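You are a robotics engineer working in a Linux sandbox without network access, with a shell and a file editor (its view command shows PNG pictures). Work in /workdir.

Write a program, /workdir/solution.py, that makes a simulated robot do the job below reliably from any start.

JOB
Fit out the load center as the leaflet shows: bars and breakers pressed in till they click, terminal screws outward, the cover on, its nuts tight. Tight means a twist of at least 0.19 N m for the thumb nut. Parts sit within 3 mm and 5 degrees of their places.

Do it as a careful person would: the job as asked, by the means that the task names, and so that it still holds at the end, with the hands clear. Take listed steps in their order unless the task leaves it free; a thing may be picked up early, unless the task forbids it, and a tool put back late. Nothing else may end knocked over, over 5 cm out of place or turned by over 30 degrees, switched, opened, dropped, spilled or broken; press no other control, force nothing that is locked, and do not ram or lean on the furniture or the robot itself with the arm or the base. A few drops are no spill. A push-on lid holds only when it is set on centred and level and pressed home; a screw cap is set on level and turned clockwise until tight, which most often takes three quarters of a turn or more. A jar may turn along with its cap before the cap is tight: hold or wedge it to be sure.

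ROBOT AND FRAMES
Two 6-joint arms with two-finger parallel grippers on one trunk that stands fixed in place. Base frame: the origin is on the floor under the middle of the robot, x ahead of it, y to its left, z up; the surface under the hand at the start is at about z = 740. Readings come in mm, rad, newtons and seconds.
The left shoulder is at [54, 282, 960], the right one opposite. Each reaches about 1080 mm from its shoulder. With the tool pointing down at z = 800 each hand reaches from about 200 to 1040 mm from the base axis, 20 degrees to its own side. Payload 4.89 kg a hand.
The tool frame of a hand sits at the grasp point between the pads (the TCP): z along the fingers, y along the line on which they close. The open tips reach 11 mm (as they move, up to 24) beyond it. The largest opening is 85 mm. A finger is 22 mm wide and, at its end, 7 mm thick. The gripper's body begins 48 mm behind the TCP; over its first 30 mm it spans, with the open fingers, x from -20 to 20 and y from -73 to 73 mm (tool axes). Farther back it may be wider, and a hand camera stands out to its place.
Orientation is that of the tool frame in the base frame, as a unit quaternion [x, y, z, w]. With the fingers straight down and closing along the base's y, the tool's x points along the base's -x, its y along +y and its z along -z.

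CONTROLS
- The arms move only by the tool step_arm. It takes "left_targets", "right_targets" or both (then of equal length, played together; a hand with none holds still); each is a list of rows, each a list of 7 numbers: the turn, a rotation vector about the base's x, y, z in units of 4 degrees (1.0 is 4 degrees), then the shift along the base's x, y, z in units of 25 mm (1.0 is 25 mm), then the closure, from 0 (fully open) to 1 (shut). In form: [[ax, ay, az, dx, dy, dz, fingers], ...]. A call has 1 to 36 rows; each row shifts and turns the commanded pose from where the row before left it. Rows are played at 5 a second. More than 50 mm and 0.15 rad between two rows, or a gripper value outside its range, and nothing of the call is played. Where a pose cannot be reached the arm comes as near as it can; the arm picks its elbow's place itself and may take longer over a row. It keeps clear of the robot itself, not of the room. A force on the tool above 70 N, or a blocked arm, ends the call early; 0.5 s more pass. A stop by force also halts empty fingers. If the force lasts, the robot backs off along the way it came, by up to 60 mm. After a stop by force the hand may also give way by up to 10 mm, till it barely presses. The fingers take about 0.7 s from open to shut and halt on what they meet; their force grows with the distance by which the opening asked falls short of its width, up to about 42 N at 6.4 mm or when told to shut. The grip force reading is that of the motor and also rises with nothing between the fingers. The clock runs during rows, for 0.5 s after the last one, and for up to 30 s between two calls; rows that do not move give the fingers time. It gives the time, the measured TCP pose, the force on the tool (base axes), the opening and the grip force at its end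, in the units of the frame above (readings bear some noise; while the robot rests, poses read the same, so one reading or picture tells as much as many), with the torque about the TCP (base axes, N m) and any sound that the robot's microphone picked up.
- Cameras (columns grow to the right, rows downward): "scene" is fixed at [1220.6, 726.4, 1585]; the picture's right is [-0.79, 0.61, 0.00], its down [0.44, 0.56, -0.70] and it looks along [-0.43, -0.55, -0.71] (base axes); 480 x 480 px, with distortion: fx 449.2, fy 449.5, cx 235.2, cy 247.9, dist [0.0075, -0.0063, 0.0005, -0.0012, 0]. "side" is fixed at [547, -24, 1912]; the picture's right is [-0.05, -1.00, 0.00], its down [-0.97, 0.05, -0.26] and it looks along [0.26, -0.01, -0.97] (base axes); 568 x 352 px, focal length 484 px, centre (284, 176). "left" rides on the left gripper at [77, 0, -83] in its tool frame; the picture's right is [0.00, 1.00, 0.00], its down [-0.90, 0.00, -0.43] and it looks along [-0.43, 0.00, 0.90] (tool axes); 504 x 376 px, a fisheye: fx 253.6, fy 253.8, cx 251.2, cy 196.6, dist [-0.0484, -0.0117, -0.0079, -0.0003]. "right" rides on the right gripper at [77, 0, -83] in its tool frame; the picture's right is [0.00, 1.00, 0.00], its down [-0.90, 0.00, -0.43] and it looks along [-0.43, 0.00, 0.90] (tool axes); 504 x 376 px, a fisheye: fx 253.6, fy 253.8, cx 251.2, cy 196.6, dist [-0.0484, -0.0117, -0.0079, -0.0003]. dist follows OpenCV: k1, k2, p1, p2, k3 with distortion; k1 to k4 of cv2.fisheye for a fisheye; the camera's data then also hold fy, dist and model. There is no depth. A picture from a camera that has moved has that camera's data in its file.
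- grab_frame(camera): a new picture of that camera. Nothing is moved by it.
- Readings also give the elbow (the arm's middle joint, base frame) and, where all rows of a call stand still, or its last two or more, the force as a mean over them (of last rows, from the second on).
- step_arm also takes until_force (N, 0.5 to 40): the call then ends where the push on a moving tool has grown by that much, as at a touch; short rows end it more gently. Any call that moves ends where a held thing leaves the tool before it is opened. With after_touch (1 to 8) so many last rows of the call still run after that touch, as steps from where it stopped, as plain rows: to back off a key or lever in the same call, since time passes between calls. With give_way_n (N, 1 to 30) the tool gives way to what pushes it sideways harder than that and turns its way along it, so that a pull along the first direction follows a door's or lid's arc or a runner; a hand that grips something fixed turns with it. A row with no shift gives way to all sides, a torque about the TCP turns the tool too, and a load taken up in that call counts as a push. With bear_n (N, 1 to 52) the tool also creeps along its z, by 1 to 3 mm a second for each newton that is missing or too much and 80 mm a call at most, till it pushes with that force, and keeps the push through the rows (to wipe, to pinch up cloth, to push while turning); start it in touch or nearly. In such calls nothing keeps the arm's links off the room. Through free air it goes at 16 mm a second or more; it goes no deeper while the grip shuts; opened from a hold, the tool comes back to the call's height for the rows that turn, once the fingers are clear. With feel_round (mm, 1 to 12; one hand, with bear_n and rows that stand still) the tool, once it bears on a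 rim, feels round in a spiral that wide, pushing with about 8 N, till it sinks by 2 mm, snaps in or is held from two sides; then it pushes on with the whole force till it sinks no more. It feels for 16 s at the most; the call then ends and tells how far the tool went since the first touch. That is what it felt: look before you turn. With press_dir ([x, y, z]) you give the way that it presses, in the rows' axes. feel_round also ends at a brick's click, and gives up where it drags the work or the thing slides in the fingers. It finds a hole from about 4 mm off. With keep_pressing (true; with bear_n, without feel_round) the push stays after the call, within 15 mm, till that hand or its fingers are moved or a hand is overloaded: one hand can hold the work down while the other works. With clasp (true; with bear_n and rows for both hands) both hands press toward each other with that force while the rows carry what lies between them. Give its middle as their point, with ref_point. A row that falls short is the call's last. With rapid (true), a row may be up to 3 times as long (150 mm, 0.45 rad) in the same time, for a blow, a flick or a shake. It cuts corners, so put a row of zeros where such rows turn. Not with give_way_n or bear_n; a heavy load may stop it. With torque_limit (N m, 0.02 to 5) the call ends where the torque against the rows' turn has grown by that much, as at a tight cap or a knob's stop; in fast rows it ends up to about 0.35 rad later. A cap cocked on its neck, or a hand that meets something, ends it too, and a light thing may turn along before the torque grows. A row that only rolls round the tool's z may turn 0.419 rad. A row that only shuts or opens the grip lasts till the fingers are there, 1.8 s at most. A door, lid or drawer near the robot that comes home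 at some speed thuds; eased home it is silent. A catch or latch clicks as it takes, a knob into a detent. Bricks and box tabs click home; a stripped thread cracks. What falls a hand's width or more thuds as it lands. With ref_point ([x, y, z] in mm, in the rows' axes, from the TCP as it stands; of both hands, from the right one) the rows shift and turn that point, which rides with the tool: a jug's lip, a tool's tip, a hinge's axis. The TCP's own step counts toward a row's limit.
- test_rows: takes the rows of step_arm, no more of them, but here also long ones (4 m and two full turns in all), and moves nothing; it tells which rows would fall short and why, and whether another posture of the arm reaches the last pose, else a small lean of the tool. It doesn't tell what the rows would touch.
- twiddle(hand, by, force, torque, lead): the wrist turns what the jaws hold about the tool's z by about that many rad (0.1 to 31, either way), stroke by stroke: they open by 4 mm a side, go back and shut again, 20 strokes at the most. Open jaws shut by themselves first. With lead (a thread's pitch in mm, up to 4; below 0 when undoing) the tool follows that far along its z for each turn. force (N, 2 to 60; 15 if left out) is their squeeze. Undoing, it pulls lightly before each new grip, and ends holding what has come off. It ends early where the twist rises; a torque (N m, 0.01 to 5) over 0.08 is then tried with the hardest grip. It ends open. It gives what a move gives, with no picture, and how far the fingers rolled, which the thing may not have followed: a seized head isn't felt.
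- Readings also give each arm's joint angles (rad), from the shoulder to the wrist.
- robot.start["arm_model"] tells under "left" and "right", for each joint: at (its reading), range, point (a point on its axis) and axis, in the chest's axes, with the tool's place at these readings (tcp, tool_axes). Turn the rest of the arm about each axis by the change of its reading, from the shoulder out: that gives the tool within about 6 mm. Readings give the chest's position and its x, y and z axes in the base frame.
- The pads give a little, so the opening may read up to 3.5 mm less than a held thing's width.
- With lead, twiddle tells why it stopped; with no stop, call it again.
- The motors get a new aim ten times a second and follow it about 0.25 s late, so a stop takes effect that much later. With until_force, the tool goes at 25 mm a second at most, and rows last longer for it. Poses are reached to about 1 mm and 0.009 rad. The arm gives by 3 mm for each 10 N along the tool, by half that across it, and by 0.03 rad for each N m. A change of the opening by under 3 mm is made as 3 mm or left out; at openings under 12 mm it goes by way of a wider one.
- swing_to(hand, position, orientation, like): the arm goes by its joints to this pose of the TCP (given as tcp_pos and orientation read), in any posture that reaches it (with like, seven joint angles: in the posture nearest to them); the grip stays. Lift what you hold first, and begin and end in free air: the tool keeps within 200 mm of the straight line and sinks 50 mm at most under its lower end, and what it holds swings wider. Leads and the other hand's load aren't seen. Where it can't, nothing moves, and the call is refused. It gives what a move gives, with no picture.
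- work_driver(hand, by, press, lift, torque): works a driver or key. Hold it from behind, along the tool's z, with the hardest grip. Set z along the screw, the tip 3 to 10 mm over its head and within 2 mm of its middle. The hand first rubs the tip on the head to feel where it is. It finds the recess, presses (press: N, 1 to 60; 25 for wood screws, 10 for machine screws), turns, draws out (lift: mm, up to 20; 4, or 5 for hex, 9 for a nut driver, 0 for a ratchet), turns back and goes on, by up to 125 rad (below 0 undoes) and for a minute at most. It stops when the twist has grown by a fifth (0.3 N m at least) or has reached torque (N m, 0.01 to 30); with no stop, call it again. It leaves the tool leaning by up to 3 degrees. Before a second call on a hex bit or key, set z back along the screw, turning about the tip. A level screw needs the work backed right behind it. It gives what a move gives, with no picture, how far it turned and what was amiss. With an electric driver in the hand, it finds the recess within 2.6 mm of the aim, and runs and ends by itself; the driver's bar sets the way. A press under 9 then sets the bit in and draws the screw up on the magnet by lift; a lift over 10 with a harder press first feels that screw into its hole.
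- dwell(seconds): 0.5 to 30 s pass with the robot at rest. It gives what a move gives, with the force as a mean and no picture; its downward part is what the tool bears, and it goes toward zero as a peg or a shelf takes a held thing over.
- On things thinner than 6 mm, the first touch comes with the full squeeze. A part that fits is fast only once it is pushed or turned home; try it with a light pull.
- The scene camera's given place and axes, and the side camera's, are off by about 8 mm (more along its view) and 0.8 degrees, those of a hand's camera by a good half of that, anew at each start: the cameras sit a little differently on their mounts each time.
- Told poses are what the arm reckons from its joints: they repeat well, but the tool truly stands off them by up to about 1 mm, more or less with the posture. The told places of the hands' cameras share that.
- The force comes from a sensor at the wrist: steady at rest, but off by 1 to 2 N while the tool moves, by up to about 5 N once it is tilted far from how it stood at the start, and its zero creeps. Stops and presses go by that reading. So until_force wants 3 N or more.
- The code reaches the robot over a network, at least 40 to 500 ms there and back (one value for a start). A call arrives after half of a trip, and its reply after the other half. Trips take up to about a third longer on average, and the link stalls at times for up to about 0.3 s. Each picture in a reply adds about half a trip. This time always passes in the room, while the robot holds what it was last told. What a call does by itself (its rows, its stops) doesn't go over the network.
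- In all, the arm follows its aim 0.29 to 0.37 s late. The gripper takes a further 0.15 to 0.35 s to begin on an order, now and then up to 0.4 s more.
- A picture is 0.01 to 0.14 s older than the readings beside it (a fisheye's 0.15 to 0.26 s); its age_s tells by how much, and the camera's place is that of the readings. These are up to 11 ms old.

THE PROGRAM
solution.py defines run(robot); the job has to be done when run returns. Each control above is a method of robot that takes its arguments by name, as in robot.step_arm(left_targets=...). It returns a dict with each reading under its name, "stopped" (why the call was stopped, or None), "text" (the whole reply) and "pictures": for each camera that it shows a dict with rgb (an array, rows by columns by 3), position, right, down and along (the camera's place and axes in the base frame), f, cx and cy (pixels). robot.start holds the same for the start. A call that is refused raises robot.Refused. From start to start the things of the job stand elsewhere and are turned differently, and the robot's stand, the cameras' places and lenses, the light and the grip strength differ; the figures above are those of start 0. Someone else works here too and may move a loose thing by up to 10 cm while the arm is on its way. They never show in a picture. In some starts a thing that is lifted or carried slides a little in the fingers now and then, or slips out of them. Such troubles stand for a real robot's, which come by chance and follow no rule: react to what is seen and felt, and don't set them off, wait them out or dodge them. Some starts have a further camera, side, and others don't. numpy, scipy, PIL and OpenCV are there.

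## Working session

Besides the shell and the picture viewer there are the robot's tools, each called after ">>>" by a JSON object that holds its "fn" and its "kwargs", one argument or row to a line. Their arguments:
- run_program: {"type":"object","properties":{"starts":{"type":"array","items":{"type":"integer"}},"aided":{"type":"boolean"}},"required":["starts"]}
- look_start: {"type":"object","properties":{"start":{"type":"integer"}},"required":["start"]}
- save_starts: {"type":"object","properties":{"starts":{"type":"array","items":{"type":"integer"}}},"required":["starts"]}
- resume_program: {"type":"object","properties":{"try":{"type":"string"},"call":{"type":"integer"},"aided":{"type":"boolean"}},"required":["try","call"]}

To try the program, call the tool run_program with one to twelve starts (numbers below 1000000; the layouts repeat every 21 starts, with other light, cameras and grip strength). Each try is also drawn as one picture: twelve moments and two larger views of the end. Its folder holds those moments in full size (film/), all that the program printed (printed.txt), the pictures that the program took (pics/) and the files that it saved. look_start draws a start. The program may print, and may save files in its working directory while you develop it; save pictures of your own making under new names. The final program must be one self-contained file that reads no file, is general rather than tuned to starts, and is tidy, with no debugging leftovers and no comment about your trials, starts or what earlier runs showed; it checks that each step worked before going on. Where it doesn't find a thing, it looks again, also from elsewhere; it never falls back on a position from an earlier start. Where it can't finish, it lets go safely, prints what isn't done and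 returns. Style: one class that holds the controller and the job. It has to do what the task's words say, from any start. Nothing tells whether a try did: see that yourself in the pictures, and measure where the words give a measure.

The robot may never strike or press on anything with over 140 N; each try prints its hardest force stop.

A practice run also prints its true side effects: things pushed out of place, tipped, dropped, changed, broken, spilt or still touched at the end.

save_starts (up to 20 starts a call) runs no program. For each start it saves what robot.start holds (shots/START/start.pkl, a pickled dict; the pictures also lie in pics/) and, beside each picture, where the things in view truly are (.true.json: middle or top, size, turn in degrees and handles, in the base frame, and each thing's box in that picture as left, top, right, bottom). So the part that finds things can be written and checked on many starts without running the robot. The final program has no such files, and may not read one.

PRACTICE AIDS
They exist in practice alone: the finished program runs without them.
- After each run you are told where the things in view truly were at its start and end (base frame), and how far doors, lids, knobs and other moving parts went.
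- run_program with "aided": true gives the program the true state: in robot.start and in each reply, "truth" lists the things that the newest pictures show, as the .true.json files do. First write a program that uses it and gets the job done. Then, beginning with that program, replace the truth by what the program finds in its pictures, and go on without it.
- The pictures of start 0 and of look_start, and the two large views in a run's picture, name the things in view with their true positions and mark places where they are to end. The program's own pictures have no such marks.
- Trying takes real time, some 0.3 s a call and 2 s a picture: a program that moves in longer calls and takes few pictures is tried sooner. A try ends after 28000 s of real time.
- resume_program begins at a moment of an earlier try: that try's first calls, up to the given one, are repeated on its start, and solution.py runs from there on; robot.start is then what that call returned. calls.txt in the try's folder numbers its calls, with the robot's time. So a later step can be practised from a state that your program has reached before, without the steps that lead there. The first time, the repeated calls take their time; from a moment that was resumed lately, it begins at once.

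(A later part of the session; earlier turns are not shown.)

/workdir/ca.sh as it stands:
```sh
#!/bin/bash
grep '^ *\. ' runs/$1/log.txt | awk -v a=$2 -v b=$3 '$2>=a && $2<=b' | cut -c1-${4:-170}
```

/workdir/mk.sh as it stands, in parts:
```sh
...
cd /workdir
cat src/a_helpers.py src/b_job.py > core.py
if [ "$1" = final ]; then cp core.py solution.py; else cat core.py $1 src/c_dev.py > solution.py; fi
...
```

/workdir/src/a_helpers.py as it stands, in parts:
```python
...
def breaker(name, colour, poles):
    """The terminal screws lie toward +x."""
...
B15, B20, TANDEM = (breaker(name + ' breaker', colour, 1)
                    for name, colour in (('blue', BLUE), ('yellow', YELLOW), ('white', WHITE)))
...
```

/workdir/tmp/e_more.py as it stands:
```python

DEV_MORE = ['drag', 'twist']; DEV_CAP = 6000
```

```bash
cd /workdir && grep -v '^ *\. ' runs/023_start16/log.txt | sed -n '/^ *choose t2/,+32p' | head -50 | cut -c1-200; ./ca.sh 023_start16 104 140 200
```

```text
 choose t281 call 133
 => choose <left <neutral bar [883.8 241.8 751.7  85.2] q=0.96>a0.90 e0.65 direct=True cost=4 w=12 roll=0 [883.9 243.6 774.1  85.2  -0.4  -5. ]>
 pick t281 call 133
  check t281 call 133
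  => check <neutral bar [883.8 242.1 751.7  85.2] q=0.97>
 => pick True
 click_in t330 call 143
  let_go t354 call 155 3
 => click_in True
=> fit True
fit t358 call 158 <ground bar [   0.  -142.3   41.6    0. ] q=0.00>
 choose t358 call 158
 => choose <left <ground bar [916.4 386.3 751.7  80.3] q=0.97> direct=True cost=40 w=12 roll=-20 [910.9 394.6 774.   76.8  15.5 -23.3]>
 pick t358 call 158
  check t358 call 158
  => check <ground bar [916.6 385.7 751.7  80.1] q=0.94>
 => pick True
 click_in t386 call 169
  let_go t412 call 183 3
 => click_in True
=> fit True
fit t416 call 186 <main breaker [  0.  122.1  46.8   0. ] q=0.00>
 choose t416 call 186
 => choose <right <main breaker [ 977.4 -291.4  773.8   -6.5] q=0.96> direct=True cost=23 w=51 roll=0 [ 973.1 -290.9  795.6   -6.5    9.9   -1.1]>
 pick t416 call 186
  check t416 call 186
  => check <main breaker [ 977.9 -290.6  773.8   -6.4] q=0.91>
 => pick True
 click_in t440 call 195
  let_go t459 call 207 3
 => click_in True
=> fit True
fit t463 call 210 <red breaker [41.  52.4 46.8  0. ] q=0.00>
  . 104 step l n1 u [956.8 286.4 857.4  89.6   0.2  -5.1] F [-0.2 -0.8 -0.8] op 28.4 
  . 105 step l n1 u [956.8 286.4 857.4  89.6   0.2  -5.1] F [-0.3 -0.4 -0.6] op 28.4 
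  . 106 step l n1 u [958.4 284.8 857.4  89.8  -0.1  -4.8] F [-0.4 -0.4 -1.1] op 28.4 
  . 107 step l n17 u6 [958.2 284.6 774.9  89.7  -0.3  -4.9] F [ 0.3 -0.4 -0.3] op 28.4 
  . 108 step l n1 u [958.2 284.6 774.8  89.8  -0.1  -4.8] F [ 0.4 -0.4 -0.3] op 2.8 
  . 109 step l n1 u [958.2 284.6 774.9  89.8  -0.1  -4.8] F [ 0.2 -0.3 -0.3] op 28.1 
  . 110 step l n6 u [958.5 284.5 857.9  89.8  -0.3  -4.8] F [-0.1 -0.5 -1.4] op 28.1 
   . 111 step l n3 u [958.7 284.6 858.7  89.8  -0.3  -4.8] F [ 0.  -0.4 -1.5] op 28.1 
   . 112 step l n7 u [940.3 282.5 894.3 120.    7.9  -0.2] F [-0.2 -0.8 -0.2] op 85.2 
   . 113 step l n1 u [940.3 282.7 894.1 119.8   7.9  -0.3] F [-0.1 -1.  -0.1] op 85.2 
   . 114 look 29
   . 115 step l n21 u [940.7 282.5 894.1  -0.3   7.9   0.1] F [-0.2 -0.5 -0.1] op 85.2 
   . 116 step l n1 u [940.6 282.6 894.   -0.3   7.9  -0. ] F [-0.2 -0.2  0.2] op 85.2 
   . 117 look 30
   . 118 step l n21 u [ 940.3  282.6  894.2 -120.     7.9   -0.2] F [-0.3 -0.6 -0.6] op 85.2 
   . 119 step l n1 u [ 940.3  282.6  894.2 -120.     7.9   -0.2] F [-0.4 -0.4 -0.3] op 85.2 
   . 120 look 31
   . 121 step l n3 u [ 940.3  282.6  894.3 -120.     7.9   -0.2] F [-0.3 -0.6 -0.3] op 85.2 
   . 122 step l n8 u [ 884.5  242.   894.4 -152.7    0.2    0.2] F [ 0.5 -0.3 -0.9] op 85.2 
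   . 123 step l n1 u [ 884.5  242.   894.2 -152.7    0.2    0.2] F [ 0.5 -0.1 -1.1] op 85.2 
   . 124 look 32
   . 125 step l n18 u [884.7 241.8 894.3 -53.    0.1   0.2] F [ 0.   0.2 -0.7] op 85.2 
   . 126 step l n1 u [884.6 241.9 894.2 -53.    0.1   0.2] F [ 0.1  0.  -0.8] op 85.2 
   . 127 look 33
   . 128 step l n18 u [884.5 241.2 894.1  47.2   0.    0.3] F [ 0.2 -0.3 -0.9] op 85.2 
   . 129 step l n1 u [884.5 241.2 894.2  47.1   0.    0.3] F [ 0.2 -0.4 -0.6] op 85.2 
   . 130 look 34
   . 131 step l n18 u [884.6 241.3 894.4 146.9  -0.2   0.2] F [ 0.  -0.3 -0.5] op 85.2 
   . 132 step l n1 u [884.6 241.3 894.4 146.8  -0.2   0.2] F [ 0.  -0.2 -0.5] op 85.2 
   . 133 look 35
   . 134 step l n12 u [884.6 243.7 859.1  85.5  -0.7  -5.2] F [ 0.6 -0.7 -0.3] op 28.1 
   . 135 step l n1 u [884.6 243.6 859.2  85.5  -0.7  -5.2] F [ 0.5 -0.8 -0.3] op 28.1 
   . 136 look 36
  . 137 step l n3 u [884.6 243.6 859.2  85.5  -0.7  -5.2] F [ 0.6 -1.   0. ] op 28.1 
  . 138 step l n1 u [884.6 243.6 859.2  85.5  -0.7  -5.2] F [ 0.4 -0.9 -0.2] op 28.1 
  . 139 step l n1 u [884.6 243.6 859.2  85.5  -0.7  -5.2] F [ 0.5 -1.  -0.2] op 28.1 
  . 140 step l n1 u [883.8 244.1 858.1  84.9  -0.1  -4.9] F [ 0.6 -0.7 -0.1] op 28.1 
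```

```bash
cd /workdir && sed -i 's/\bTANDEM\b/GF20/g' src/*.py vw.py && sed -i 's/6000/9000/' tmp/e_more.py && python3 - <<'E'
p='src/a_helpers.py'; s=open(p).read()
s=s.replace('''B15, B20, GF20 = (breaker(name + ' breaker', colour, 1)
                    for name''','''B15, B20, GF20 = (breaker(name + ' breaker', colour, 1)
                  for name''')
open(p,'w').write(s)
E
./mk.sh tmp/e_more.py; grep -n GF20 core.py; for r in 022_start11 022_start12 023_start1{3,4,5,6}; do echo $r $(grep -c 'left the tool' runs/$r/log.txt); done
```

```text
200:B15, B20, GF20 = (breaker(name + ' breaker', colour, 1)
748:           *breaker_row(1, [DOUBLE, B20, B15, GF20, B20]), *breaker_row(-1, [B20, B15, DOUBLE, GF20, B15]),
022_start11 0
022_start12 2
023_start13 6
023_start14 0
023_start15 0
023_start16 0
```

>>> {"fn": "run_program", "kwargs": {
  "starts": [17,18,19,1008,1014,1016,1017,1018,1009,1010,1013,1015]
}}

```text
start 17: the program ran to its end; ended at 2791 s after 913 calls; force stops 0; side effects: none; picture: runs/024_start17/film.png
truly, at the start (base frame, mm): panel cover middle [704.0, 414.0, 759.0], turned -87.0 degrees; double breaker middle [1015.0, -224.0, 773.0], turned -70.0 degrees; branch breaker middle [836.0, -284.0, 773.0], turned -90.0 degrees; branch breaker middle [657.0, -343.0, 773.0], turned -98.0 degrees; branch breaker middle [847.0, -412.0, 773.0], turned -96.0 degrees; branch breaker middle [703.0, -208.0, 773.0], turned -94.0 degrees; branch breaker middle [721.0, -417.0, 773.0], turned -82.0 degrees; branch breaker middle [909.0, -230.0, 773.0], turned -74.0 degrees; double breaker middle [961.0, -425.0, 773.0], turned -103.0 degrees; branch breaker middle [609.0, -210.0, 773.0], turned -61.0 degrees; branch breaker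 middle [755.0, -345.0, 773.0], turned -78.0 degrees; main breaker middle [950.0, -340.0, 773.0], turned -110.0 degrees; neutral bar middle [927.0, 279.0, 750.0], turned 18.0 degrees; ground bar middle [960.0, 454.0, 750.0], turned 12.0 degrees; thumb nut middle [991.0, 171.0, 747.0], turned -61.0 degrees; thumb nut middle [1006.0, 223.0, 747.0], turned -79.0 degrees
truly, at the end (base frame, mm): panel cover middle [820.0, -1.0, 821.0], turned -90.0 degrees; double breaker middle [779.0, 0.0, 787.0], turned 90.0 degrees; branch breaker middle [779.0, 65.0, 787.0], turned 90.0 degrees; branch breaker middle [779.0, 39.0, 787.0], turned 90.0 degrees; branch breaker middle [861.0, -39.0, 787.0], turned -90.0 degrees; branch breaker middle [861.0, -65.0, 787.0], turned -90.0 degrees; branch breaker middle [779.0, -66.0, 787.0], turned 90.0 degrees; branch breaker middle [779.0, -39.0, 787.0], turned 91.0 degrees; double breaker middle [861.0, 52.0, 787.0], turned -90.0 degrees; branch breaker middle [861.0, -13.0, 787.0], turned -90.0 degrees; branch breaker middle [861.0, 13.0, 787.0], turned -90.0 degrees; main breaker middle [820.0, 122.0, 787.0], turned -90.0 degrees; neutral bar middle [820.0, -106.0, 781.0], turned 90.0 degrees; ground bar middle [820.0, -142.0, 781.0], turned -90.0 degrees; thumb nut middle [723.0, -152.0, 812.0], turned 53.0 degrees; thumb nut middle [917.0, 152.0, 812.0], turned -55.0 degrees
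left 0 pics 112 cpu 343 real 3313

start 18: the program did not end by itself; ended at 440 s after 179 calls; force stops 0; side effects: none; picture: runs/024_start18/film.png
truly, at the start (base frame, mm): panel cover middle [668.0, 393.0, 759.0], turned -98.0 degrees; double breaker middle [966.0, -240.0, 773.0], turned -107.0 degrees; branch breaker middle [843.0, -298.0, 773.0], turned -81.0 degrees; branch breaker middle [710.0, -353.0, 773.0], turned -82.0 degrees; branch breaker middle [875.0, -438.0, 773.0], turned -99.0 degrees; branch breaker middle [625.0, -137.0, 773.0], turned -88.0 degrees; branch breaker middle [601.0, -320.0, 773.0], turned -95.0 degrees; branch breaker middle [756.0, -241.0, 773.0], turned -87.0 degrees; double breaker middle [977.0, -443.0, 773.0], turned -110.0 degrees; branch breaker middle [629.0, -264.0, 773.0], turned -78.0 degrees; branch breaker middle [855.0, -364.0, 773.0], turned -82.0 degrees; main breaker middle [950.0, -354.0, 773.0], turned -92.0 degrees; neutral bar middle [843.0, 282.0, 750.0], turned 17.0 degrees; ground bar middle [962.0, 272.0, 750.0], turned 16.0 degrees; thumb nut middle [1029.0, 207.0, 747.0], turned -112.0 degrees; thumb nut middle [1001.0, 158.0, 747.0], turned -104.0 degrees
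truly, at the end (base frame, mm): panel cover middle [668.0, 393.0, 759.0], turned -98.0 degrees; double breaker middle [966.0, -240.0, 773.0], turned -107.0 degrees; branch breaker middle [843.0, -298.0, 773.0], turned -81.0 degrees; branch breaker middle [710.0, -353.0, 773.0], turned -82.0 degrees; branch breaker middle [875.0, -438.0, 773.0], turned -99.0 degrees; branch breaker middle [625.0, -137.0, 773.0], turned -88.0 degrees; branch breaker middle [601.0, -320.0, 773.0], turned -95.0 degrees; branch breaker middle [756.0, -241.0, 773.0], turned -87.0 degrees; double breaker middle [977.0, -443.0, 773.0], turned -110.0 degrees; branch breaker middle [629.0, -264.0, 773.0], turned -78.0 degrees; branch breaker middle [855.0, -364.0, 773.0], turned -82.0 degrees; main breaker middle [950.0, -354.0, 773.0], turned -92.0 degrees; neutral bar middle [820.0, -106.0, 781.0], turned 90.0 degrees; ground bar middle [612.0, 67.0, 750.0], turned 59.0 degrees; thumb nut middle [1029.0, 207.0, 747.0], turned -112.0 degrees; thumb nut middle [1001.0, 158.0, 747.0], turned -104.0 degrees

start 19: the program did not end by itself; ended at 161 s after 98 calls; force stops 0; side effects: none; picture: runs/024_start19/film.png
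truly, at the start (base frame, mm): panel cover middle [690.0, 385.0, 759.0], turned -106.0 degrees; double breaker middle [951.0, -211.0, 773.0], turned -74.0 degrees; branch breaker middle [847.0, -292.0, 773.0], turned -102.0 degrees; branch breaker middle [635.0, -252.0, 773.0], turned -80.0 degrees; branch breaker middle [832.0, -400.0, 773.0], turned -90.0 degrees; branch breaker middle [748.0, -243.0, 773.0], turned -86.0 degrees; branch breaker middle [710.0, -425.0, 773.0], turned -120.0 degrees; branch breaker middle [845.0, -236.0, 773.0], turned -87.0 degrees; double breaker middle [874.0, -468.0, 773.0], turned -92.0 degrees; branch breaker middle [749.0, -330.0, 773.0], turned -106.0 degrees; branch breaker middle [857.0, -351.0, 773.0], turned -93.0 degrees; main breaker middle [962.0, -341.0, 773.0], turned -75.0 degrees; neutral bar middle [937.0, 280.0, 750.0], turned -33.0 degrees; ground bar middle [1077.0, 278.0, 750.0], turned 30.0 degrees; thumb nut middle [998.0, 105.0, 747.0], turned -111.0 degrees; thumb nut middle [1009.0, 272.0, 747.0], turned -79.0 degrees
truly, at the end (base frame, mm): panel cover middle [690.0, 385.0, 759.0], turned -106.0 degrees; double breaker middle [951.0, -211.0, 773.0], turned -74.0 degrees; branch breaker middle [847.0, -292.0, 773.0], turned -102.0 degrees; branch breaker middle [635.0, -252.0, 773.0], turned -80.0 degrees; branch breaker middle [832.0, -400.0, 773.0], turned -90.0 degrees; branch breaker middle [748.0, -243.0, 773.0], turned -86.0 degrees; branch breaker middle [710.0, -425.0, 773.0], turned -120.0 degrees; branch breaker middle [845.0, -236.0, 773.0], turned -87.0 degrees; double breaker middle [874.0, -468.0, 773.0], turned -92.0 degrees; branch breaker middle [749.0, -330.0, 773.0], turned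 -106.0 degrees; branch breaker middle [857.0, -351.0, 773.0], turned -93.0 degrees; main breaker middle [962.0, -341.0, 773.0], turned -75.0 degrees; neutral bar middle [937.0, 280.0, 750.0], turned -33.0 degrees; ground bar middle [1077.0, 278.0, 750.0], turned 30.0 degrees; thumb nut middle [998.0, 105.0, 747.0], turned -111.0 degrees; thumb nut middle [1009.0, 272.0, 747.0], turned -79.0 degrees

start 1008: the program ran to its end; ended at 2341 s after 763 calls; force stops 0; side effects: none; picture: runs/024_start1008/film.png
truly, at the start (base frame, mm): panel cover middle [749.0, 410.0, 759.0], turned -95.0 degrees; double breaker middle [959.0, -221.0, 773.0], turned -74.0 degrees; branch breaker middle [837.0, -295.0, 773.0], turned -81.0 degrees; branch breaker middle [642.0, -258.0, 773.0], turned -87.0 degrees; branch breaker middle [842.0, -422.0, 773.0], turned -73.0 degrees; branch breaker middle [679.0, -182.0, 773.0], turned -116.0 degrees; branch breaker middle [728.0, -360.0, 773.0], turned -118.0 degrees; branch breaker middle [825.0, -223.0, 773.0], turned -97.0 degrees; double breaker middle [949.0, -399.0, 773.0], turned -92.0 degrees; branch breaker middle [630.0, -303.0, 773.0], turned -91.0 degrees; branch breaker middle [855.0, -356.0, 773.0], turned -81.0 degrees; main breaker middle [970.0, -306.0, 773.0], turned -105.0 degrees; neutral bar middle [949.0, 227.0, 750.0], turned 21.0 degrees; ground bar middle [920.0, 419.0, 750.0], turned 25.0 degrees; thumb nut middle [1004.0, 136.0, 747.0], turned -85.0 degrees; thumb nut middle [1076.0, 228.0, 747.0], turned -71.0 degrees
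truly, at the end (base frame, mm): panel cover middle [820.0, -1.0, 821.0], turned -90.0 degrees; double breaker middle [779.0, 0.0, 787.0], turned 89.0 degrees; branch breaker middle [779.0, 65.0, 787.0], turned 89.0 degrees; branch breaker middle [779.0, -66.0, 787.0], turned 90.0 degrees; branch breaker middle [861.0, -39.0, 787.0], turned -90.0 degrees; branch breaker middle [861.0, 13.0, 787.0], turned -91.0 degrees; branch breaker middle [861.0, -13.0, 787.0], turned -90.0 degrees; branch breaker middle [779.0, -39.0, 787.0], turned 89.0 degrees; double breaker middle [861.0, 52.0, 787.0], turned -90.0 degrees; branch breaker middle [779.0, 39.0, 787.0], turned 90.0 degrees; branch breaker middle [861.0, -66.0, 787.0], turned -90.0 degrees; main breaker middle [820.0, 122.0, 787.0], turned -91.0 degrees; neutral bar middle [820.0, -106.0, 781.0], turned 90.0 degrees; ground bar middle [820.0, -142.0, 781.0], turned 90.0 degrees; thumb nut middle [723.0, 152.0, 812.0], turned -15.0 degrees; thumb nut middle [723.0, -152.0, 812.0], turned -121.0 degrees
left 0 pics 80 cpu 222 real 3016

start 1014: the program ran to its end; ended at 2212 s after 674 calls; force stops 0; side effects: none; picture: runs/024_start1014/film.png
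truly, at the start (base frame, mm): panel cover middle [723.0, 391.0, 759.0], turned -94.0 degrees; double breaker middle [995.0, -215.0, 773.0], turned -73.0 degrees; branch breaker middle [866.0, -305.0, 773.0], turned -89.0 degrees; branch breaker middle [616.0, -278.0, 773.0], turned -107.0 degrees; branch breaker middle [711.0, -348.0, 773.0], turned -77.0 degrees; branch breaker middle [639.0, -197.0, 773.0], turned -113.0 degrees; branch breaker middle [614.0, -407.0, 773.0], turned -88.0 degrees; branch breaker middle [833.0, -232.0, 773.0], turned -67.0 degrees; double breaker middle [861.0, -469.0, 773.0], turned -89.0 degrees; branch breaker middle [737.0, -266.0, 773.0], turned -92.0 degrees; branch breaker middle [815.0, -390.0, 773.0], turned -110.0 degrees; main breaker middle [990.0, -327.0, 773.0], turned -111.0 degrees; neutral bar middle [947.0, 250.0, 750.0], turned 21.0 degrees; ground bar middle [946.0, 439.0, 750.0], turned -32.0 degrees; thumb nut middle [1007.0, 129.0, 747.0], turned -63.0 degrees; thumb nut middle [1014.0, 235.0, 747.0], turned -95.0 degrees
truly, at the end (base frame, mm): panel cover middle [819.0, 0.0, 821.0], turned -90.0 degrees; double breaker middle [779.0, 0.0, 787.0], turned 90.0 degrees; branch breaker middle [861.0, -66.0, 787.0], turned -90.0 degrees; branch breaker middle [779.0, 39.0, 787.0], turned 90.0 degrees; branch breaker middle [861.0, -39.0, 787.0], turned -90.0 degrees; branch breaker middle [861.0, 13.0, 787.0], turned -90.0 degrees; branch breaker middle [861.0, -13.0, 787.0], turned -90.0 degrees; branch breaker middle [779.0, -39.0, 787.0], turned 90.0 degrees; double breaker middle [861.0, 52.0, 787.0], turned -90.0 degrees; branch breaker middle [779.0, -66.0, 787.0], turned 90.0 degrees; branch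 breaker middle [779.0, 65.0, 787.0], turned 90.0 degrees; main breaker middle [820.0, 122.0, 787.0], turned -90.0 degrees; neutral bar middle [820.0, -106.0, 781.0], turned 90.0 degrees; ground bar middle [820.0, -142.0, 781.0], turned 90.0 degrees; thumb nut middle [723.0, -152.0, 812.0], turned 18.0 degrees; thumb nut middle [917.0, -152.0, 812.0], turned -130.0 degrees
left 0 pics 68 cpu 195 real 2889

start 1016: the program ran to its end; ended at 2092 s after 654 calls; force stops 0; side effects: none; picture: runs/024_start1016/film.png
truly, at the start (base frame, mm): panel cover middle [712.0, 372.0, 759.0], turned -72.0 degrees; double breaker middle [942.0, -238.0, 773.0], turned -92.0 degrees; branch breaker middle [863.0, -303.0, 773.0], turned -98.0 degrees; branch breaker middle [624.0, -241.0, 773.0], turned -105.0 degrees; branch breaker middle [837.0, -434.0, 773.0], turned -92.0 degrees; branch breaker middle [623.0, -128.0, 773.0], turned -73.0 degrees; branch breaker middle [652.0, -395.0, 773.0], turned -113.0 degrees; branch breaker middle [827.0, -243.0, 773.0], turned -88.0 degrees; double breaker middle [968.0, -436.0, 773.0], turned -74.0 degrees; branch breaker middle [731.0, -300.0, 773.0], turned -100.0 degrees; branch breaker middle [844.0, -365.0, 773.0], turned -80.0 degrees; main breaker middle [1017.0, -326.0, 773.0], turned -85.0 degrees; neutral bar middle [951.0, 256.0, 750.0], turned 23.0 degrees; ground bar middle [928.0, 419.0, 750.0], turned -22.0 degrees; thumb nut middle [979.0, 171.0, 747.0], turned -88.0 degrees; thumb nut middle [1064.0, 226.0, 747.0], turned -85.0 degrees
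truly, at the end (base frame, mm): panel cover middle [820.0, 0.0, 821.0], turned -90.0 degrees; double breaker middle [861.0, 52.0, 787.0], turned -90.0 degrees; branch breaker middle [779.0, 65.0, 787.0], turned 90.0 degrees; branch breaker middle [861.0, -13.0, 787.0], turned -90.0 degrees; branch breaker middle [861.0, -39.0, 787.0], turned -90.0 degrees; branch breaker middle [861.0, 13.0, 787.0], turned -90.0 degrees; branch breaker middle [779.0, 39.0, 787.0], turned 90.0 degrees; branch breaker middle [779.0, -39.0, 787.0], turned 90.0 degrees; double breaker middle [779.0, 0.0, 787.0], turned 90.0 degrees; branch breaker middle [779.0, -66.0, 787.0], turned 90.0 degrees; branch breaker middle [861.0, -66.0, 787.0], turned -90.0 degrees; main breaker middle [820.0, 122.0, 787.0], turned -90.0 degrees; neutral bar middle [820.0, -106.0, 781.0], turned 90.0 degrees; ground bar middle [820.0, -142.0, 781.0], turned 90.0 degrees; thumb nut middle [917.0, -152.0, 812.0], turned -133.0 degrees; thumb nut middle [917.0, 152.0, 812.0], turned -105.0 degrees
left 0 pics 67 cpu 193 real 2819

start 1017: the program ran to its end; ended at 2199 s after 661 calls; force stops 0; side effects: none; picture: runs/024_start1017/film.png
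truly, at the start (base frame, mm): panel cover middle [678.0, 397.0, 759.0], turned -83.0 degrees; double breaker middle [974.0, -212.0, 773.0], turned -71.0 degrees; branch breaker middle [841.0, -298.0, 773.0], turned -100.0 degrees; branch breaker middle [731.0, -351.0, 773.0], turned -81.0 degrees; branch breaker middle [875.0, -447.0, 773.0], turned -102.0 degrees; branch breaker middle [622.0, -170.0, 773.0], turned -58.0 degrees; branch breaker middle [602.0, -335.0, 773.0], turned -107.0 degrees; branch breaker middle [745.0, -220.0, 773.0], turned -71.0 degrees; double breaker middle [980.0, -425.0, 773.0], turned -120.0 degrees; branch breaker middle [726.0, -296.0, 773.0], turned -96.0 degrees; branch breaker middle [866.0, -368.0, 773.0], turned -107.0 degrees; main breaker middle [972.0, -329.0, 773.0], turned -94.0 degrees; neutral bar middle [900.0, 270.0, 750.0], turned -34.0 degrees; ground bar middle [919.0, 452.0, 750.0], turned -7.0 degrees; thumb nut middle [1039.0, 170.0, 747.0], turned -107.0 degrees; thumb nut middle [1039.0, 271.0, 747.0], turned -70.0 degrees
truly, at the end (base frame, mm): panel cover middle [820.0, -1.0, 821.0], turned -90.0 degrees; double breaker middle [779.0, 0.0, 787.0], turned 90.0 degrees; branch breaker middle [861.0, -66.0, 787.0], turned -90.0 degrees; branch breaker middle [779.0, 39.0, 787.0], turned 90.0 degrees; branch breaker middle [779.0, -39.0, 787.0], turned 90.0 degrees; branch breaker middle [861.0, 13.0, 787.0], turned -90.0 degrees; branch breaker middle [861.0, -13.0, 787.0], turned -90.0 degrees; branch breaker middle [861.0, -39.0, 787.0], turned -90.0 degrees; double breaker middle [861.0, 52.0, 787.0], turned -90.0 degrees; branch breaker middle [779.0, -66.0, 787.0], turned 90.0 degrees; branch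 breaker middle [779.0, 65.0, 787.0], turned 90.0 degrees; main breaker middle [820.0, 122.0, 787.0], turned -90.0 degrees; neutral bar middle [820.0, -106.0, 781.0], turned -90.0 degrees; ground bar middle [820.0, -142.0, 781.0], turned 90.0 degrees; thumb nut middle [723.0, -152.0, 812.0], turned 74.0 degrees; thumb nut middle [917.0, 152.0, 812.0], turned -85.0 degrees
left 0 pics 68 cpu 198 real 2875

start 1018: the program ran to its end; ended at 2167 s after 697 calls; force stops 0; side effects: none; picture: runs/024_start1018/film.png
truly, at the start (base frame, mm): panel cover middle [667.0, 397.0, 759.0], turned -102.0 degrees; double breaker middle [953.0, -202.0, 773.0], turned -77.0 degrees; branch breaker middle [841.0, -297.0, 773.0], turned -73.0 degrees; branch breaker middle [614.0, -249.0, 773.0], turned -102.0 degrees; branch breaker middle [860.0, -440.0, 773.0], turned -80.0 degrees; branch breaker middle [727.0, -220.0, 773.0], turned -65.0 degrees; branch breaker middle [730.0, -408.0, 773.0], turned -108.0 degrees; branch breaker middle [834.0, -235.0, 773.0], turned -85.0 degrees; double breaker middle [1050.0, -309.0, 773.0], turned -86.0 degrees; branch breaker middle [675.0, -313.0, 773.0], turned -61.0 degrees; branch breaker middle [827.0, -368.0, 773.0], turned -117.0 degrees; main breaker middle [946.0, -350.0, 773.0], turned -84.0 degrees; neutral bar middle [905.0, 273.0, 750.0], turned 25.0 degrees; ground bar middle [860.0, 398.0, 750.0], turned -26.0 degrees; thumb nut middle [989.0, 149.0, 747.0], turned -94.0 degrees; thumb nut middle [1060.0, 285.0, 747.0], turned -100.0 degrees
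truly, at the end (base frame, mm): panel cover middle [820.0, -1.0, 821.0], turned -90.0 degrees; double breaker middle [779.0, 0.0, 787.0], turned 91.0 degrees; branch breaker middle [779.0, 65.0, 787.0], turned 90.0 degrees; branch breaker middle [779.0, 39.0, 787.0], turned 90.0 degrees; branch breaker middle [861.0, -39.0, 787.0], turned -90.0 degrees; branch breaker middle [861.0, 13.0, 787.0], turned -90.0 degrees; branch breaker middle [779.0, -66.0, 787.0], turned 90.0 degrees; branch breaker middle [779.0, -39.0, 787.0], turned 90.0 degrees; double breaker middle [861.0, 52.0, 787.0], turned -90.0 degrees; branch breaker middle [861.0, -13.0, 787.0], turned -90.0 degrees; branch breaker middle [861.0, -66.0, 787.0], turned -89.0 degrees; main breaker middle [820.0, 122.0, 787.0], turned -90.0 degrees; neutral bar middle [820.0, -106.0, 781.0], turned 90.0 degrees; ground bar middle [820.0, -142.0, 781.0], turned 90.0 degrees; thumb nut middle [917.0, 152.0, 812.0], turned 52.0 degrees; thumb nut middle [723.0, -152.0, 812.0], turned -139.0 degrees
left 0 pics 72 cpu 215 real 2857

start 1009: the program ran to its end; ended at 2229 s after 665 calls; force stops 0; side effects: none; picture: runs/024_start1009/film.png
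truly, at the start (base frame, mm): panel cover middle [754.0, 386.0, 759.0], turned -90.0 degrees; double breaker middle [980.0, -193.0, 773.0], turned -63.0 degrees; branch breaker middle [836.0, -302.0, 773.0], turned -90.0 degrees; branch breaker middle [731.0, -347.0, 773.0], turned -102.0 degrees; branch breaker middle [836.0, -419.0, 773.0], turned -121.0 degrees; branch breaker middle [740.0, -199.0, 773.0], turned -90.0 degrees; branch breaker middle [655.0, -430.0, 773.0], turned -85.0 degrees; branch breaker middle [853.0, -234.0, 773.0], turned -83.0 degrees; double breaker middle [956.0, -413.0, 773.0], turned -68.0 degrees; branch breaker middle [646.0, -271.0, 773.0], turned -114.0 degrees; branch breaker middle [835.0, -352.0, 773.0], turned -96.0 degrees; main breaker middle [970.0, -316.0, 773.0], turned -106.0 degrees; neutral bar middle [900.0, 246.0, 750.0], turned -7.0 degrees; ground bar middle [1076.0, 314.0, 750.0], turned 31.0 degrees; thumb nut middle [1065.0, 215.0, 747.0], turned -113.0 degrees; thumb nut middle [957.0, 334.0, 747.0], turned -122.0 degrees
truly, at the end (base frame, mm): panel cover middle [821.0, -1.0, 821.0], turned -90.0 degrees; double breaker middle [779.0, 0.0, 787.0], turned 90.0 degrees; branch breaker middle [861.0, -66.0, 787.0], turned -90.0 degrees; branch breaker middle [779.0, -66.0, 787.0], turned 90.0 degrees; branch breaker middle [861.0, -39.0, 787.0], turned -90.0 degrees; branch breaker middle [779.0, 65.0, 787.0], turned 90.0 degrees; branch breaker middle [779.0, 39.0, 787.0], turned 89.0 degrees; branch breaker middle [779.0, -39.0, 787.0], turned 90.0 degrees; double breaker middle [861.0, 52.0, 787.0], turned -90.0 degrees; branch breaker middle [861.0, -13.0, 787.0], turned -90.0 degrees; branch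 breaker middle [861.0, 13.0, 787.0], turned -90.0 degrees; main breaker middle [820.0, 122.0, 787.0], turned -90.0 degrees; neutral bar middle [820.0, -106.0, 781.0], turned 90.0 degrees; ground bar middle [820.0, -142.0, 781.0], turned 90.0 degrees; thumb nut middle [723.0, -152.0, 812.0], turned -150.0 degrees; thumb nut middle [723.0, 152.0, 812.0], turned -156.0 degrees
left 0 pics 68 cpu 193 real 2870

start 1010: the program ran to its end; ended at 2268 s after 720 calls; force stops 0; side effects: none; picture: runs/024_start1010/film.png
truly, at the start (base frame, mm): panel cover middle [746.0, 392.0, 759.0], turned -95.0 degrees; double breaker middle [973.0, -239.0, 773.0], turned -77.0 degrees; branch breaker middle [850.0, -300.0, 773.0], turned -102.0 degrees; branch breaker middle [626.0, -362.0, 773.0], turned -118.0 degrees; branch breaker middle [875.0, -434.0, 773.0], turned -72.0 degrees; branch breaker middle [640.0, -176.0, 773.0], turned -117.0 degrees; branch breaker middle [773.0, -423.0, 773.0], turned -71.0 degrees; branch breaker middle [747.0, -243.0, 773.0], turned -91.0 degrees; double breaker middle [974.0, -414.0, 773.0], turned -84.0 degrees; branch breaker middle [626.0, -267.0, 773.0], turned -79.0 degrees; branch breaker middle [729.0, -290.0, 773.0], turned -96.0 degrees; main breaker middle [956.0, -324.0, 773.0], turned -71.0 degrees; neutral bar middle [909.0, 244.0, 750.0], turned -7.0 degrees; ground bar middle [962.0, 295.0, 750.0], turned 21.0 degrees; thumb nut middle [1018.0, 144.0, 747.0], turned -100.0 degrees; thumb nut middle [1029.0, 195.0, 747.0], turned -108.0 degrees
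truly, at the end (base frame, mm): panel cover middle [821.0, 0.0, 821.0], turned -90.0 degrees; double breaker middle [861.0, 52.0, 787.0], turned -90.0 degrees; branch breaker middle [779.0, 65.0, 787.0], turned 90.0 degrees; branch breaker middle [861.0, -13.0, 787.0], turned -90.0 degrees; branch breaker middle [861.0, -39.0, 787.0], turned -90.0 degrees; branch breaker middle [861.0, 13.0, 787.0], turned -90.0 degrees; branch breaker middle [779.0, -66.0, 787.0], turned 90.0 degrees; branch breaker middle [779.0, -39.0, 787.0], turned 90.0 degrees; double breaker middle [779.0, 0.0, 787.0], turned 90.0 degrees; branch breaker middle [779.0, 39.0, 787.0], turned 90.0 degrees; branch breaker middle [861.0, -66.0, 787.0], turned -90.0 degrees; main breaker middle [820.0, 122.0, 787.0], turned -90.0 degrees; neutral bar middle [820.0, -106.0, 781.0], turned 90.0 degrees; ground bar middle [820.0, -142.0, 781.0], turned 90.0 degrees; thumb nut middle [723.0, -152.0, 812.0], turned -76.0 degrees; thumb nut middle [917.0, -152.0, 812.0], turned -134.0 degrees
left 0 pics 72 cpu 223 real 2948

start 1013: the program ran to its end; ended at 2425 s after 774 calls; force stops 0; side effects: none; picture: runs/024_start1013/film.png
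truly, at the start (base frame, mm): panel cover middle [790.0, 420.0, 759.0], turned -84.0 degrees; double breaker middle [954.0, -242.0, 773.0], turned -99.0 degrees; branch breaker middle [845.0, -306.0, 773.0], turned -88.0 degrees; branch breaker middle [634.0, -242.0, 773.0], turned -100.0 degrees; branch breaker middle [838.0, -452.0, 773.0], turned -76.0 degrees; branch breaker middle [736.0, -212.0, 773.0], turned -84.0 degrees; branch breaker middle [645.0, -397.0, 773.0], turned -73.0 degrees; branch breaker middle [853.0, -253.0, 773.0], turned -104.0 degrees; double breaker middle [985.0, -419.0, 773.0], turned -90.0 degrees; branch breaker middle [751.0, -282.0, 773.0], turned -62.0 degrees; branch breaker middle [778.0, -368.0, 773.0], turned -100.0 degrees; main breaker middle [947.0, -340.0, 773.0], turned -81.0 degrees; neutral bar middle [961.0, 244.0, 750.0], turned -6.0 degrees; ground bar middle [953.0, 374.0, 750.0], turned -4.0 degrees; thumb nut middle [1024.0, 182.0, 747.0], turned -63.0 degrees; thumb nut middle [1015.0, 250.0, 747.0], turned -121.0 degrees
truly, at the end (base frame, mm): panel cover middle [821.0, 0.0, 821.0], turned -90.0 degrees; double breaker middle [861.0, 52.0, 787.0], turned -90.0 degrees; branch breaker middle [779.0, 65.0, 787.0], turned 90.0 degrees; branch breaker middle [861.0, -13.0, 787.0], turned -90.0 degrees; branch breaker middle [861.0, -39.0, 787.0], turned -90.0 degrees; branch breaker middle [861.0, 13.0, 787.0], turned -90.0 degrees; branch breaker middle [779.0, -66.0, 787.0], turned 90.0 degrees; branch breaker middle [779.0, -39.0, 787.0], turned 90.0 degrees; double breaker middle [779.0, 0.0, 787.0], turned 90.0 degrees; branch breaker middle [779.0, 39.0, 787.0], turned 90.0 degrees; branch breaker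 middle [861.0, -66.0, 787.0], turned -90.0 degrees; main breaker middle [820.0, 122.0, 787.0], turned -90.0 degrees; neutral bar middle [820.0, -106.0, 781.0], turned 90.0 degrees; ground bar middle [820.0, -142.0, 781.0], turned 90.0 degrees; thumb nut middle [917.0, 152.0, 812.0], turned -80.0 degrees; thumb nut middle [917.0, -152.0, 812.0], turned -161.0 degrees
left 0 pics 89 cpu 254 real 3048

start 1015: the program ran to its end; ended at 2452 s after 698 calls; force stops 0; side effects: none; picture: runs/024_start1015/film.png
truly, at the start (base frame, mm): panel cover middle [707.0, 389.0, 759.0], turned -84.0 degrees; double breaker middle [996.0, -222.0, 773.0], turned -91.0 degrees; branch breaker middle [828.0, -295.0, 773.0], turned -79.0 degrees; branch breaker middle [634.0, -239.0, 773.0], turned -63.0 degrees; branch breaker middle [973.0, -419.0, 773.0], turned -98.0 degrees; branch breaker middle [620.0, -113.0, 773.0], turned -87.0 degrees; branch breaker middle [727.0, -398.0, 773.0], turned -99.0 degrees; branch breaker middle [890.0, -214.0, 773.0], turned -71.0 degrees; double breaker middle [829.0, -464.0, 773.0], turned -93.0 degrees; branch breaker middle [754.0, -229.0, 773.0], turned -64.0 degrees; branch breaker middle [847.0, -356.0, 773.0], turned -93.0 degrees; main breaker middle [954.0, -350.0, 773.0], turned -100.0 degrees; neutral bar middle [942.0, 287.0, 750.0], turned -26.0 degrees; ground bar middle [916.0, 445.0, 750.0], turned 16.0 degrees; thumb nut middle [1025.0, 98.0, 747.0], turned -91.0 degrees; thumb nut middle [1037.0, 183.0, 747.0], turned -75.0 degrees
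truly, at the end (base frame, mm): panel cover middle [821.0, -1.0, 821.0], turned -90.0 degrees; double breaker middle [779.0, 0.0, 787.0], turned 90.0 degrees; branch breaker middle [861.0, -66.0, 787.0], turned -90.0 degrees; branch breaker middle [861.0, -13.0, 787.0], turned -90.0 degrees; branch breaker middle [779.0, -39.0, 787.0], turned 90.0 degrees; branch breaker middle [861.0, 13.0, 787.0], turned -90.0 degrees; branch breaker middle [779.0, -66.0, 787.0], turned 90.0 degrees; branch breaker middle [861.0, -39.0, 787.0], turned -90.0 degrees; double breaker middle [861.0, 52.0, 787.0], turned -90.0 degrees; branch breaker middle [779.0, 39.0, 787.0], turned 90.0 degrees; branch breaker middle [779.0, 65.0, 787.0], turned 90.0 degrees; main breaker middle [820.0, 122.0, 787.0], turned -90.0 degrees; neutral bar middle [820.0, -106.0, 781.0], turned -90.0 degrees; ground bar middle [820.0, -142.0, 781.0], turned 90.0 degrees; thumb nut middle [917.0, 152.0, 812.0], turned 178.0 degrees; thumb nut middle [723.0, 152.0, 812.0], turned 147.0 degrees
left 0 pics 69 cpu 205 real 3021
```

```bash
cd /workdir; for s in 18 19; do echo == $s; ls -la runs/024_start$s | head -20; tail -5 runs/024_start$s/printed.txt; tail -8 runs/024_start$s/log.txt | cut -c1-200; tail -3 runs/024_start$s/calls.txt | cut -c1-300; done; free -m; nproc; cat /sys/fs/cgroup/memory.max /sys/fs/cgroup/memory.peak /sys/fs/cgroup/memory.events 2>&1; dmesg 2>&1 | tail -20
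```

```text
== 18
total 1492
drwxr-xr-x  4 agent agent    4096 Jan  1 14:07 .
drwxr-xr-x 56 agent agent    4096 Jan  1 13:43 ..
-rw-r--r--  1 agent agent    3665 Jan  1  1970 calls.txt
drwxr-xr-x  2 agent agent    4096 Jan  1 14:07 film
-rw-r--r--  1 agent agent 1392982 Jan  1  1970 film.png
-rw-r--r--  1 agent agent   16867 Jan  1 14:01 log.txt
drwxr-xr-x  2 agent agent    4096 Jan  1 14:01 pics
-rw-r--r--  1 agent agent       0 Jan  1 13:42 printed.txt
-rw-r--r--  1 agent agent   84977 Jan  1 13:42 solution.py
   . 174 step l n21 u [588.9  80.3 892.  -20.6  -0.2   0. ] F [ 0.3 -0.7  0.4] op 85.2 
   . 175 step l n1 u [588.9  80.3 892.  -20.5  -0.2   0. ] F [ 0.3 -0.4  0.2] op 85.2 
   . 176 look 36
   . 177 step l n21 u [ 588.5   80.2  892.1 -140.4   -0.1   -0.1] F [-0.1 -0.1  0.4] op 85.2 
   . 178 step l n1 u [ 588.5   80.2  892.1 -140.4   -0.1   -0.1] F [0.3 0.  0.2] op 85.2 
   . 179 look 37
   hunt t440 call 179
    hunt# 1 [35, 36, 37]
177 438.5 s step_arm
178 439.7 s step_arm
179 440.2 s grab_frame
== 19
total 1460
drwxr-xr-x  4 agent agent    4096 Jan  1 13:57 .
drwxr-xr-x 56 agent agent    4096 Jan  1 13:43 ..
-rw-r--r--  1 agent agent    1945 Jan  1  1970 calls.txt
drwxr-xr-x  2 agent agent    4096 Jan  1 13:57 film
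-rw-r--r--  1 agent agent 1376814 Jan  1  1970 film.png
-rw-r--r--  1 agent agent    7099 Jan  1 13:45 log.txt
drwxr-xr-x  2 agent agent    4096 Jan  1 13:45 pics
-rw-r--r--  1 agent agent       0 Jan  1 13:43 printed.txt
-rw-r--r--  1 agent agent   84977 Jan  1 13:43 solution.py
  . 91 step r n1 u [ 838.4 -489.4  970.1   -0.1    0.     0. ] F [-0.2 -0.5 -0.1] op 85.2 
  . 92 look 25
  . 93 step r n7 u [1008.5 -399.1  970.1   -0.1   19.8   -0.1] F [-0.5 -0.5  0.5] op 85.2 
  . 94 step r n1 u [1008.1 -399.6  970.3   -0.1   19.8   -0.1] F [-0.4 -0.7  1. ] op 85.2 
  . 95 look 26
  . 96 step r n8 u [ 988.4 -169.   969.8   -0.1   24.8   -0. ] F [ 0.3 -1.   0.9] op 85.2 
  . 97 step r n1 u [ 988.5 -169.7  969.7   -0.1   24.8   -0. ] F [ 0.3 -1.1  1.1] op 85.2 
  . 98 look 27
96 160.4 s step_arm
97 161.3 s step_arm
98 161.4 s grab_frame
               total        used        free      shared  buff/cache   available
Mem:            3984         298        3769          13          82        3686
Swap:              0           0           0
2
cat: /sys/fs/cgroup/memory.max: No such file or directory
cat: /sys/fs/cgroup/memory.peak: No such file or directory
cat: /sys/fs/cgroup/memory.events: No such file or directory
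bash: line 355: dmesg: command not found
```

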